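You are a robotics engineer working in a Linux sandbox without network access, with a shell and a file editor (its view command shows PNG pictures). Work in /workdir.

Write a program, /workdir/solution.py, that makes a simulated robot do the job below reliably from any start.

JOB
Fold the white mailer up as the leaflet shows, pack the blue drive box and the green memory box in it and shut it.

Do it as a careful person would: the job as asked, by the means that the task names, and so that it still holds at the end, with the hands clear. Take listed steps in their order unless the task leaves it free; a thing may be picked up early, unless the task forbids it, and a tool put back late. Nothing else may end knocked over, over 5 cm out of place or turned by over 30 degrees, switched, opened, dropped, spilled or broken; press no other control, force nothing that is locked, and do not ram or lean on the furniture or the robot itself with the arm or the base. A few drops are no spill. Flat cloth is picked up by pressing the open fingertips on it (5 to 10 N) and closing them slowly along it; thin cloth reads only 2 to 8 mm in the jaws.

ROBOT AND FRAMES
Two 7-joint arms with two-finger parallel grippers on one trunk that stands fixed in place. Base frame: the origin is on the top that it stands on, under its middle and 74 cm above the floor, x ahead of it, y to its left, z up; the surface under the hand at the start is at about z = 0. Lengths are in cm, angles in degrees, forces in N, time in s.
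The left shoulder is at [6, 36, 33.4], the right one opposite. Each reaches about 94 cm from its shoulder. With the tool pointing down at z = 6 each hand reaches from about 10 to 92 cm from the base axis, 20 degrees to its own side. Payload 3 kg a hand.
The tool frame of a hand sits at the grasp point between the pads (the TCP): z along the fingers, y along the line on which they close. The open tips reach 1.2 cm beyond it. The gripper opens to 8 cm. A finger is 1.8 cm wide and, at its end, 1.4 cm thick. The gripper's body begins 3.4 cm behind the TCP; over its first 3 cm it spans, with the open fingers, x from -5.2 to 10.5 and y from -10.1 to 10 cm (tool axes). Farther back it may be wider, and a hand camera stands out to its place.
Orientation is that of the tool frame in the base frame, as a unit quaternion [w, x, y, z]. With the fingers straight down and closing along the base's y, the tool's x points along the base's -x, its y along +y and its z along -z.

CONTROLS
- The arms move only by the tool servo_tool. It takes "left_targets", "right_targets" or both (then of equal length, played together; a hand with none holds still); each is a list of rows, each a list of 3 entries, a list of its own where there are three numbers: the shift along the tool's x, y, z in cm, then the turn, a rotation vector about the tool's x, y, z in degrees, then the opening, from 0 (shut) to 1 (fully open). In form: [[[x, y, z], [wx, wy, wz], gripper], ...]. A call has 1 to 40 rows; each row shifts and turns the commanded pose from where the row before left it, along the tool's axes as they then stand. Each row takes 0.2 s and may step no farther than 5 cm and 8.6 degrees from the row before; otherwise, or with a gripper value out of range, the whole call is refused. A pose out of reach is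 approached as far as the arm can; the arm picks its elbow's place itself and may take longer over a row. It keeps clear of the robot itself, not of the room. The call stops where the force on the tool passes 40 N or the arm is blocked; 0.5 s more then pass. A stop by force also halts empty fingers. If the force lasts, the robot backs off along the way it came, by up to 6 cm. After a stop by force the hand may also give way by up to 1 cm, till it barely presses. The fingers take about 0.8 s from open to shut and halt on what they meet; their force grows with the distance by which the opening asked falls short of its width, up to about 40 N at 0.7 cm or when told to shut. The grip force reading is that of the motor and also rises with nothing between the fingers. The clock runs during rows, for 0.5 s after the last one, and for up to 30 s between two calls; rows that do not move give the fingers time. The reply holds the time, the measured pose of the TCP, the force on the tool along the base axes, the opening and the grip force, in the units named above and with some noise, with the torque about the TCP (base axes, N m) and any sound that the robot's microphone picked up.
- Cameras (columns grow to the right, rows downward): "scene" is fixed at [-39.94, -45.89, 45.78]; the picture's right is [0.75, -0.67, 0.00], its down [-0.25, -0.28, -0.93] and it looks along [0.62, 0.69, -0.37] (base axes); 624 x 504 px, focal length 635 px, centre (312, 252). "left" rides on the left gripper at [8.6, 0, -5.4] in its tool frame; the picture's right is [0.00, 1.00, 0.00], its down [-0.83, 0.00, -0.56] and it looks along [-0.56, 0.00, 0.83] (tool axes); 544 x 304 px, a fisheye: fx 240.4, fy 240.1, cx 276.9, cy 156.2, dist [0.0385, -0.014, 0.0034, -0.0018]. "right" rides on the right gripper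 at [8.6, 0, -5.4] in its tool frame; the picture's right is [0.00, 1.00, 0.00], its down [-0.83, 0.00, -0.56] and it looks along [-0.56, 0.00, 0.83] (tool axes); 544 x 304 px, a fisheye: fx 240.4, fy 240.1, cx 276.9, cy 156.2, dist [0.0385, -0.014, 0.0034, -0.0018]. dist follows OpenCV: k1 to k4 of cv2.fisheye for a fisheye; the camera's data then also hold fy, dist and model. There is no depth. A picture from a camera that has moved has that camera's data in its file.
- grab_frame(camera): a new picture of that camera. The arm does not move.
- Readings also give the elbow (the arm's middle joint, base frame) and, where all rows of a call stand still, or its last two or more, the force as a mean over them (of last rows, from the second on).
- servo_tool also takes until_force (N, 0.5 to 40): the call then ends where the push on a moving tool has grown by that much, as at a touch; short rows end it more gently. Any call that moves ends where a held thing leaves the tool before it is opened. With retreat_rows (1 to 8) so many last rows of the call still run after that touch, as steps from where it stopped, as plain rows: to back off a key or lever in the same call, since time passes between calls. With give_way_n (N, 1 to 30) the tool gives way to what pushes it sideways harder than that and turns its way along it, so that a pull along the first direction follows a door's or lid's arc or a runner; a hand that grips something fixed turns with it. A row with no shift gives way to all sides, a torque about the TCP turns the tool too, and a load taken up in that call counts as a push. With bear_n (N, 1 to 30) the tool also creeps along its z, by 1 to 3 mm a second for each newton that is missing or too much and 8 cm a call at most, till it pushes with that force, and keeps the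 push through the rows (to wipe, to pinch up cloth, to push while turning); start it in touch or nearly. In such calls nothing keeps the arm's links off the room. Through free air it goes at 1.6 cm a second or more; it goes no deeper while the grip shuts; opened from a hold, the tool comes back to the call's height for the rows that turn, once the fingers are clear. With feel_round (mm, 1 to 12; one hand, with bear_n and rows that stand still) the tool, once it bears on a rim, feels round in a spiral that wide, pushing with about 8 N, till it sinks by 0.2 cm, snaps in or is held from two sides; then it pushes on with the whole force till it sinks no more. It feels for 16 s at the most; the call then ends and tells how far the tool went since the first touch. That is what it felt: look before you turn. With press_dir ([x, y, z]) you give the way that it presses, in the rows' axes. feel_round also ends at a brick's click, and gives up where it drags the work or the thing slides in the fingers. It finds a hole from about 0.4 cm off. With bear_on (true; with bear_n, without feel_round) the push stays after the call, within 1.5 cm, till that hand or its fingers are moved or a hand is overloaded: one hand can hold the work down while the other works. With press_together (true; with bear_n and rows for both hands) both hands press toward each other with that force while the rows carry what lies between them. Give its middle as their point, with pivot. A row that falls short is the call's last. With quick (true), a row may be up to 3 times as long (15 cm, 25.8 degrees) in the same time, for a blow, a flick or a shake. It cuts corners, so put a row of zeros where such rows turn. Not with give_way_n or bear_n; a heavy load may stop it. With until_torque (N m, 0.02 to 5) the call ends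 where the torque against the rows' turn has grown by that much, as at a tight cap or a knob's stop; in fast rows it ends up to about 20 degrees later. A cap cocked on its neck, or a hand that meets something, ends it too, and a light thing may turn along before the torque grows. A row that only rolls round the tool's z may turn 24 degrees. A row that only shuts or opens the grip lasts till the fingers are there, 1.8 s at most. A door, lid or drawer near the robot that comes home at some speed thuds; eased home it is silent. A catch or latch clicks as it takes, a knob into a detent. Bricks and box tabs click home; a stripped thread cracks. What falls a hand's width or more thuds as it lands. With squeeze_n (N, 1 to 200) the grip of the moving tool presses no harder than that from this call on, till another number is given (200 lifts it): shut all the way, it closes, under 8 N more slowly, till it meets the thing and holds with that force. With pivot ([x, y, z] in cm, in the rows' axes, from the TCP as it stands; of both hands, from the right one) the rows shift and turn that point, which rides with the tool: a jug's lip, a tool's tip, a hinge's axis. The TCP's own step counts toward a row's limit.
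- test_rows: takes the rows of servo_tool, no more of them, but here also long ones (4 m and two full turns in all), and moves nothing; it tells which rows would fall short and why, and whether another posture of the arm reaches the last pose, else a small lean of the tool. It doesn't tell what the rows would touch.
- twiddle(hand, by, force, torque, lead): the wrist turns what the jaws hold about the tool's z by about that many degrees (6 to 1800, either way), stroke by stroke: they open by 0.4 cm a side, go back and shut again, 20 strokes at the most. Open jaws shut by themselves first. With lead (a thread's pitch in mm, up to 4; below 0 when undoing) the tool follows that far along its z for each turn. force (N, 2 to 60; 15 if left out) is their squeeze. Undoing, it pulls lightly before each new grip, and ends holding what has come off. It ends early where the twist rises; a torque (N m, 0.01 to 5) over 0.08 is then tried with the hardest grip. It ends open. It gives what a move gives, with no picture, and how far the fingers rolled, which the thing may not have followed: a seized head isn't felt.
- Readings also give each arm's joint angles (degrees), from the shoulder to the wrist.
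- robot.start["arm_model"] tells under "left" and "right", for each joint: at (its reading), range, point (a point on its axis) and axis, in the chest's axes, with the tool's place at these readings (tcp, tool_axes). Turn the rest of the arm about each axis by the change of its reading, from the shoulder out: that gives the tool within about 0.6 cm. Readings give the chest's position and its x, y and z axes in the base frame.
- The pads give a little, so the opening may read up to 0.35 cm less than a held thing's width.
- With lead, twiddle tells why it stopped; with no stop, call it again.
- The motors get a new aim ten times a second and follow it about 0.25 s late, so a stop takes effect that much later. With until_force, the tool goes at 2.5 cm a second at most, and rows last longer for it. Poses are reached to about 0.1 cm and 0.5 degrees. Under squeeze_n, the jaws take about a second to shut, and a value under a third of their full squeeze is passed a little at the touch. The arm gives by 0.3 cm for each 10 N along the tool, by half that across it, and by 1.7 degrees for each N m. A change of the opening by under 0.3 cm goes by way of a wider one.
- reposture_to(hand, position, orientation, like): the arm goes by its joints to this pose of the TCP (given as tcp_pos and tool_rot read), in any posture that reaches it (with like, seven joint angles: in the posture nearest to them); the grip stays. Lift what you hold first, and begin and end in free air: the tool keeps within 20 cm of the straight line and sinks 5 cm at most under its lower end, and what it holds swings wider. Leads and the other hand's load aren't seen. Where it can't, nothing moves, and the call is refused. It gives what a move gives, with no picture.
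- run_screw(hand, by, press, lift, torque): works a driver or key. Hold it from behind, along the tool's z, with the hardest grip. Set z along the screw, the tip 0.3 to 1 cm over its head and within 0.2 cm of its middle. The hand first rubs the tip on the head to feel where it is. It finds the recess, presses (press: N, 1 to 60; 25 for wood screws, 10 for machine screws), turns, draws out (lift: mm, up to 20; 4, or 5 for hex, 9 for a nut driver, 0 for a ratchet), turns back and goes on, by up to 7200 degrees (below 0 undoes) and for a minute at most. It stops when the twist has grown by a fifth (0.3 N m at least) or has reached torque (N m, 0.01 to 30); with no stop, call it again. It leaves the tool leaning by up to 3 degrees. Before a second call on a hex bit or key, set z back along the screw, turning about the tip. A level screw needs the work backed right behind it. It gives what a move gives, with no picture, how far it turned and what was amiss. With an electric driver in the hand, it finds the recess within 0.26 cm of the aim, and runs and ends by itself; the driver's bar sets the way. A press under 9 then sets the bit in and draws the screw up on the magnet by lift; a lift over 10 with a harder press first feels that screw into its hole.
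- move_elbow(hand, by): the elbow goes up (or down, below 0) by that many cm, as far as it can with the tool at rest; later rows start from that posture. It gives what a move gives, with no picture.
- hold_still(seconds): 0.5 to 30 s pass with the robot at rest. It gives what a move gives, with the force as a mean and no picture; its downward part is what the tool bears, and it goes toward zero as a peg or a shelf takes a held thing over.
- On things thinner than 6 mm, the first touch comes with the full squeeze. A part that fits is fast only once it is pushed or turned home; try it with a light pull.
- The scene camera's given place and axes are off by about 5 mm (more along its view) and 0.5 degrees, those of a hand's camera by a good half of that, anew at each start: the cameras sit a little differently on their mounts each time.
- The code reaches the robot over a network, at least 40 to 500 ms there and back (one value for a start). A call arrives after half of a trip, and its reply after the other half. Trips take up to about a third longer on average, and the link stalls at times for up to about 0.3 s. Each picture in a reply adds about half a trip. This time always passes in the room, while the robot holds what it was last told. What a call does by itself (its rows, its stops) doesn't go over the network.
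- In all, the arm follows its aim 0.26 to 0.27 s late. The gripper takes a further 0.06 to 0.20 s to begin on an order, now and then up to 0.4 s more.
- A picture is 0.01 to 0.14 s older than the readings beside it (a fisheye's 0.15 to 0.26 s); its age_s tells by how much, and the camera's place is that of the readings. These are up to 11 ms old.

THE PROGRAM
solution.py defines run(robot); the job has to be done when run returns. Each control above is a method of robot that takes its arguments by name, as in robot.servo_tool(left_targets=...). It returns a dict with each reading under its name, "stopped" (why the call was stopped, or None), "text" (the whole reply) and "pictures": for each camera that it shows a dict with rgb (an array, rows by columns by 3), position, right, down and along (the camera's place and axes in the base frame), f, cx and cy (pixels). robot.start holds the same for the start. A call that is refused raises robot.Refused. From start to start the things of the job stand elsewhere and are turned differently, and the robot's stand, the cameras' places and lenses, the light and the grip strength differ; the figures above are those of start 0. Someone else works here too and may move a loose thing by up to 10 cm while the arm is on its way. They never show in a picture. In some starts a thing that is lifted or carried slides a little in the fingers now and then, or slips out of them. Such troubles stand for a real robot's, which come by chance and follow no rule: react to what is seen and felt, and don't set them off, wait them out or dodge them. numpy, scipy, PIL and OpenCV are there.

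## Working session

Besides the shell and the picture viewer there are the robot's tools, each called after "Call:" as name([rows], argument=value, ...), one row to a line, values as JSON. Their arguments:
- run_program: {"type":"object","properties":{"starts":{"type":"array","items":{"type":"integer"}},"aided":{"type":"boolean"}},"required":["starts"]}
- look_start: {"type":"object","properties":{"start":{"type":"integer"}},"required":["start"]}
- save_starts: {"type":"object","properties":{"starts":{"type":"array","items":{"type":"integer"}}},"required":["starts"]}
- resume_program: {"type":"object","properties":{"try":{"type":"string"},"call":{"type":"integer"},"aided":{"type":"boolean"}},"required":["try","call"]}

Start 0 reads:
time: 0.0
left_tcp_pos: [6.86, 77.98, 28.75]
left_tool_rot: [0.0, 0.0, 1.0, 0.0]
left_contact_force: [1.3, 0.5, 0.6]
left_wrist_torque: [-0.01, 0.02, -0.01]
left_grip_width: 7.97
left_grip_force: 0.0
left_joint angles: [-88.9, -18.9, 0.1, 145.9, 0.1, 53.0, -88.9]
left_elbow: [6.09, 33.59, 66.11]
right_tcp_pos: [48.01, 7.01, 27.38]
right_tool_rot: [0.0, 0.0, 1.0, 0.0]
right_contact_force: [0.8, -1.5, -0.4]
right_wrist_torque: [0.05, 0.01, 0.0]
right_grip_width: 8.0
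right_grip_force: 0.1
right_joint angles: [41.3, 12.4, 4.7, 111.4, -1.2, 56.3, 46.5]
right_elbow: [16.9, -25.5, 62.77]
chest position: [0.01, 0.0, 33.4]
chest axes: [[1.0, 0.0, 0.0], [0.0, 1.0, 0.0], [0.0, 0.0, 1.0]]
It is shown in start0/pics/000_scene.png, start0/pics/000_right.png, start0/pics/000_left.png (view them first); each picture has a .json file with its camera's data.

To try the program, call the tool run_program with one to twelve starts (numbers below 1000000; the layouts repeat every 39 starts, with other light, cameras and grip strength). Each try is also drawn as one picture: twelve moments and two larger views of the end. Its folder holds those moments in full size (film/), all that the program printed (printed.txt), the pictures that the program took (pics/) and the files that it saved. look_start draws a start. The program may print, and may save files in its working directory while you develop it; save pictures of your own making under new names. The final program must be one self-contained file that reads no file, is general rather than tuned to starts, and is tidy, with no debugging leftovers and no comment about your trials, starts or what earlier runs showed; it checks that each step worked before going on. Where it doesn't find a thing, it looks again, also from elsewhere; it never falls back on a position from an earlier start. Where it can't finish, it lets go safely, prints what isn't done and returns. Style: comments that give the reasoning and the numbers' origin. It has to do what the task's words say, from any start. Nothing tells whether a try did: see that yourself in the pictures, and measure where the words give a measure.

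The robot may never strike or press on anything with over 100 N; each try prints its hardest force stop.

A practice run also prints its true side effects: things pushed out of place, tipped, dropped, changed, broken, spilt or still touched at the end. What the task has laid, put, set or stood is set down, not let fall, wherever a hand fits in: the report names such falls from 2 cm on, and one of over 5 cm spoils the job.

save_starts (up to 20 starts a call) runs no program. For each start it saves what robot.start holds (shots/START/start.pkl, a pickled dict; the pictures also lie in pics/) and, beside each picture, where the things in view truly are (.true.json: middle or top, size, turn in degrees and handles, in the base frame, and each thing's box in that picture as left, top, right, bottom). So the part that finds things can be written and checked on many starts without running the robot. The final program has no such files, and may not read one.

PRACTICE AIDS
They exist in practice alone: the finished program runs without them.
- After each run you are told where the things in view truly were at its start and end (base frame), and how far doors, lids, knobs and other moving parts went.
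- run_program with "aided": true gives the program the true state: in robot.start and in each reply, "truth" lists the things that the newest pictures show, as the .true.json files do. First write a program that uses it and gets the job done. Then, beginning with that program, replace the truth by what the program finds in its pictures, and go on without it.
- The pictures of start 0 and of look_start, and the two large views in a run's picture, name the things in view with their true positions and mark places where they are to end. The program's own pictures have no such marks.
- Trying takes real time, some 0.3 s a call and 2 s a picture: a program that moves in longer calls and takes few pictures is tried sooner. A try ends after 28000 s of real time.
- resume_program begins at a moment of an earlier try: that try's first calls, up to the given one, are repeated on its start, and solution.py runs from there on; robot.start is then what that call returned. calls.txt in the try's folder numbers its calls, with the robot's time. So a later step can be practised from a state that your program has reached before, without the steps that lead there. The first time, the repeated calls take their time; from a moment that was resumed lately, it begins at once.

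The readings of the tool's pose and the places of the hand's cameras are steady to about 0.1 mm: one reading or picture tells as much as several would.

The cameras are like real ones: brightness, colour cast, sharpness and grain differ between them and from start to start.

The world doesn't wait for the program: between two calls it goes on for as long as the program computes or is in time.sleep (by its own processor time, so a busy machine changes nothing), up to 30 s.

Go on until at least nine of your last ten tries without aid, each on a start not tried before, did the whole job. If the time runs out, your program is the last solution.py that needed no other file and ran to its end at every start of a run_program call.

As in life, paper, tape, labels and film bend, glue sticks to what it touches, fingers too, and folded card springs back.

```bash
cd /workdir; ls -laR . | head -60; cat start0/pics/*.json; nproc; free -g
```

```text
.:
total 16
drwxr-xr-x  4 agent agent 4096 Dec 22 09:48 .
drwxr-xr-x 22 root  root  4096 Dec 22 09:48 ..
drwxr-xr-x  2 agent agent 4096 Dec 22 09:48 pics
drwxr-xr-x  3 agent agent 4096 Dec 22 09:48 start0

./pics:
total 8
drwxr-xr-x 2 agent agent 4096 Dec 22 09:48 .
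drwxr-xr-x 4 agent agent 4096 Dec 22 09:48 ..

./start0:
total 12
drwxr-xr-x 3 agent agent 4096 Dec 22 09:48 .
drwxr-xr-x 4 agent agent 4096 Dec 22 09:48 ..
drwxr-xr-x 2 agent agent 4096 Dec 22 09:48 pics

./start0/pics:
total 836
drwxr-xr-x 2 agent agent   4096 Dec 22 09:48 .
drwxr-xr-x 3 agent agent   4096 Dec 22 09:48 ..
-rw-r--r-- 1 agent agent    269 Jan  1  1970 000_left.json
-rw-r--r-- 1 agent agent 203347 Jan  1  1970 000_left.png
-rw-r--r-- 1 agent agent    267 Jan  1  1970 000_right.json
-rw-r--r-- 1 agent agent 225262 Jan  1  1970 000_right.png
-rw-r--r-- 1 agent agent    196 Jan  1  1970 000_scene.json
-rw-r--r-- 1 agent agent 404924 Jan  1  1970 000_scene.png
{"position": [-1.83, 78.03, 34.2], "right": [-0.0002, 1.0, -0.0004], "down": [0.8257, 0.0005, 0.5641], "along": [0.5641, -0.0002, -0.8257], "f": 240.4, "cx": 276.9, "cy": 156.2, "fy": 240.1, "dist": [0.0385, -0.014, 0.0034, -0.0018], "model": "fisheye", "age_s": 0.189}{"position": [39.37, 7.14, 32.78], "right": [-0.0003, 1.0, 0.0002], "down": [0.8259, 0.0001, 0.5639], "along": [0.5639, 0.0003, -0.8259], "f": 240.4, "cx": 276.9, "cy": 156.2, "fy": 240.1, "dist": [0.0385, -0.014, 0.0034, -0.0018], "model": "fisheye", "age_s": 0.187}{"position": [-39.94, -45.89, 45.78], "right": [0.7452, -0.6669, 0.0], "down": [-0.2479, -0.2771, -0.9283], "along": [0.619, 0.6918, -0.3718], "f": 634.7, "cx": 312.0, "cy": 252.0, "age_s": 0.024}2
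               total        used        free      shared  buff/cache   available
Mem:               3           0           3           0           0           3
Swap:              0           0           0
```

View /workdir/start0/pics/000_scene.png

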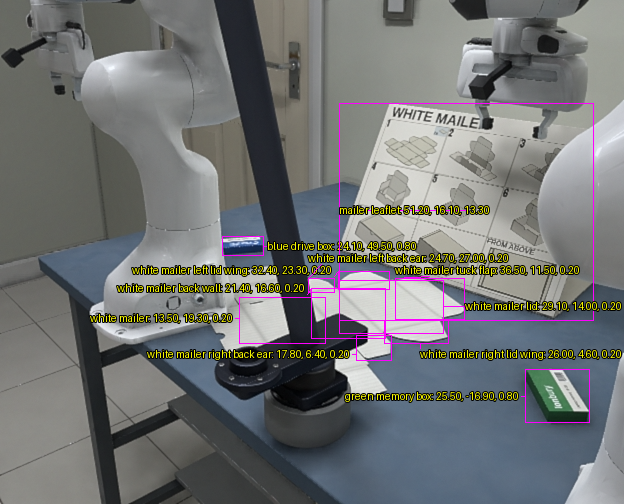

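View /workdir/start0/pics/000_right.png

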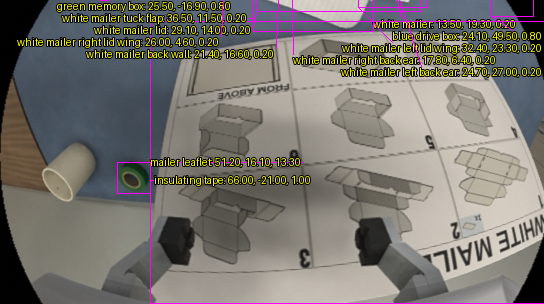

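View /workdir/start0/pics/000_left.png

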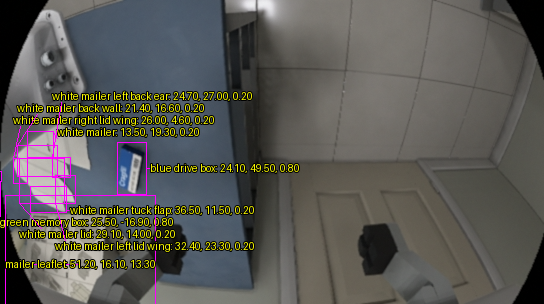

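Call:
save_starts(starts=[0,1,2,3,4,5,6,7,8,9,10,11,12,13,14,15,16,17,18,19])

```text
shots/0: start.pkl, pics/000_scene.true.json, pics/000_right.true.json, pics/000_left.true.json
shots/1: start.pkl, pics/000_scene.true.json, pics/000_right.true.json, pics/000_left.true.json
shots/2: start.pkl, pics/000_scene.true.json, pics/000_right.true.json, pics/000_left.true.json
shots/3: start.pkl, pics/000_scene.true.json, pics/000_right.true.json, pics/000_left.true.json
shots/4: start.pkl, pics/000_scene.true.json, pics/000_right.true.json, pics/000_left.true.json
shots/5: start.pkl, pics/000_scene.true.json, pics/000_right.true.json, pics/000_left.true.json
shots/6: start.pkl, pics/000_scene.true.json, pics/000_right.true.json, pics/000_left.true.json
shots/7: start.pkl, pics/000_scene.true.json, pics/000_right.true.json, pics/000_left.true.json
shots/8: start.pkl, pics/000_scene.true.json, pics/000_right.true.json, pics/000_left.true.json
shots/9: start.pkl, pics/000_scene.true.json, pics/000_right.true.json, pics/000_left.true.json
shots/10: start.pkl, pics/000_scene.true.json, pics/000_right.true.json, pics/000_left.true.json
shots/11: start.pkl, pics/000_scene.true.json, pics/000_right.true.json, pics/000_left.true.json
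shots/12: start.pkl, pics/000_scene.true.json, pics/000_right.true.json, pics/000_left.true.json
shots/13: start.pkl, pics/000_scene.true.json, pics/000_right.true.json, pics/000_left.true.json
shots/14: start.pkl, pics/000_scene.true.json, pics/000_right.true.json, pics/000_left.true.json
shots/15: start.pkl, pics/000_scene.true.json, pics/000_right.true.json, pics/000_left.true.json
shots/16: start.pkl, pics/000_scene.true.json, pics/000_right.true.json, pics/000_left.true.json
shots/17: start.pkl, pics/000_scene.true.json, pics/000_right.true.json, pics/000_left.true.json
shots/18: start.pkl, pics/000_scene.true.json, pics/000_right.true.json, pics/000_left.true.json
shots/19: start.pkl, pics/000_scene.true.json, pics/000_right.true.json, pics/000_left.true.json
```

```bash
cd /workdir; ls -R shots | head -40; cat shots/0/pics/*scene*.true.json; python3 -V; pip list 2>/dev/null
```

```text
shots:
0
1
10
11
12
13
14
15
16
17
18
19
2
3
4
5
6
7
8
9

shots/0:
pics
start.pkl

shots/0/pics:
000_left.json
000_left.png
000_left.true.json
000_right.json
000_right.png
000_right.true.json
000_scene.json
000_scene.png
000_scene.true.json

shots/1:
pics
start.pkl
{"time_s": 0.0, "things": [{"name": "white mailer", "centre": [13.5, 19.3, 0.2], "size": [17.6, 10.8, 0.3], "yaw": -109.0, "tilt": 0, "foot_top_z": [0.0, 0.3], "box": [239, 297, 325, 343]}, {"name": "blue drive box", "centre": [24.1, 49.5, 0.8], "size": [10.5, 4.5, 1.6], "yaw": 151.0, "tilt": 0, "foot_top_z": [0.0, 1.6], "box": [222, 236, 263, 255]}, {"name": "green memory box", "centre": [25.5, -16.9, 0.8], "size": [8.8, 4.6, 1.6], "yaw": 48.0, "tilt": 0, "foot_top_z": [0.0, 1.6], "box": [525, 369, 589, 422]}, {"name": "mailer leaflet", "centre": [51.2, 16.1, 13.3], "size": [42.0, 19.3, 26.5], "yaw": -82.0, "tilt": 0,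 "foot_top_z": [0.0, 26.5], "box": [339, 103, 593, 320]}, {"name": "white mailer tuck flap", "centre": [36.5, 11.5, 0.2], "handles": [[38.3, 10.9, 0.2]], "moves": "turns", "axis": [-0.32, -0.95, 0.0], "pivot": [34.1, 12.3, 0.2], "now": -0.0, "shut_open": [90.0, 0.0], "box": [395, 278, 464, 319]}, {"name": "white mailer lid", "centre": [29.1, 14.0, 0.2], "moves": "turns", "axis": [-0.32, -0.95, 0.0], "pivot": [24.2, 15.7, 0.2], "now": -0.0, "shut_open": [90.0, 0.0], "box": [339, 280, 443, 333]}, {"name": "white mailer right lid wing", "centre": [26.0, 4.6, 0.2], "handles": [[26.4, 2.4, 0.2]], "moves": "turns", "axis": [-0.95, 0.32, 0.0], "pivot": [26.5, 6.8, 0.2], "now": 0.0, "shut_open": [90.0, 0.0], "box": [384, 320, 448, 343]}, {"name": "white mailer left lid wing", "centre": [32.4, 23.3, 0.2], "handles": [[34.1, 24.9, 0.2]], "moves": "turns", "axis": [0.95, -0.32, 0.0], "pivot": [31.5, 21.3, 0.2], "now": 0.0, "shut_open": [90.0, 0.0], "box": [338, 271, 389, 289]}, {"name": "white mailer back wall", "centre": [21.4, 16.6, 0.2], "moves": "turns", "axis": [-0.32, -0.95, 0.0], "pivot": [18.6, 17.6, 0.2], "now": -0.0, "shut_open": [90.0, 0.0], "box": [311, 288, 385, 338]}, {"name": "white mailer right back ear", "centre": [17.8, 6.4, 0.2], "handles": [[16.8, 4.8, 0.2]], "moves": "turns", "axis": [-0.95, 0.32, 0.0], "pivot": [18.7, 8.6, 0.2], "now": 0.0, "shut_open": [90.0, 0.0], "box": [356, 335, 391, 360]}, {"name": "white mailer left back ear", "centre": [24.7, 27.0, 0.2], "handles": [[25.0, 28.8, 0.2]], "moves": "turns", "axis": [0.95, -0.32, 0.0], "pivot": [24.2, 24.6, 0.2], "now": 0.0, "shut_open": [90.0, 0.0], "box": [308, 278, 334, 292]}, {"name": "insulating tape", "centre": [66.0, -21.0, 1.0], "size": [6.2, 6.2, 1.9], "yaw": -90.0, "tilt": 0, "foot_top_z": [0.0, 1.9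]}]}Python 3.13.15
```

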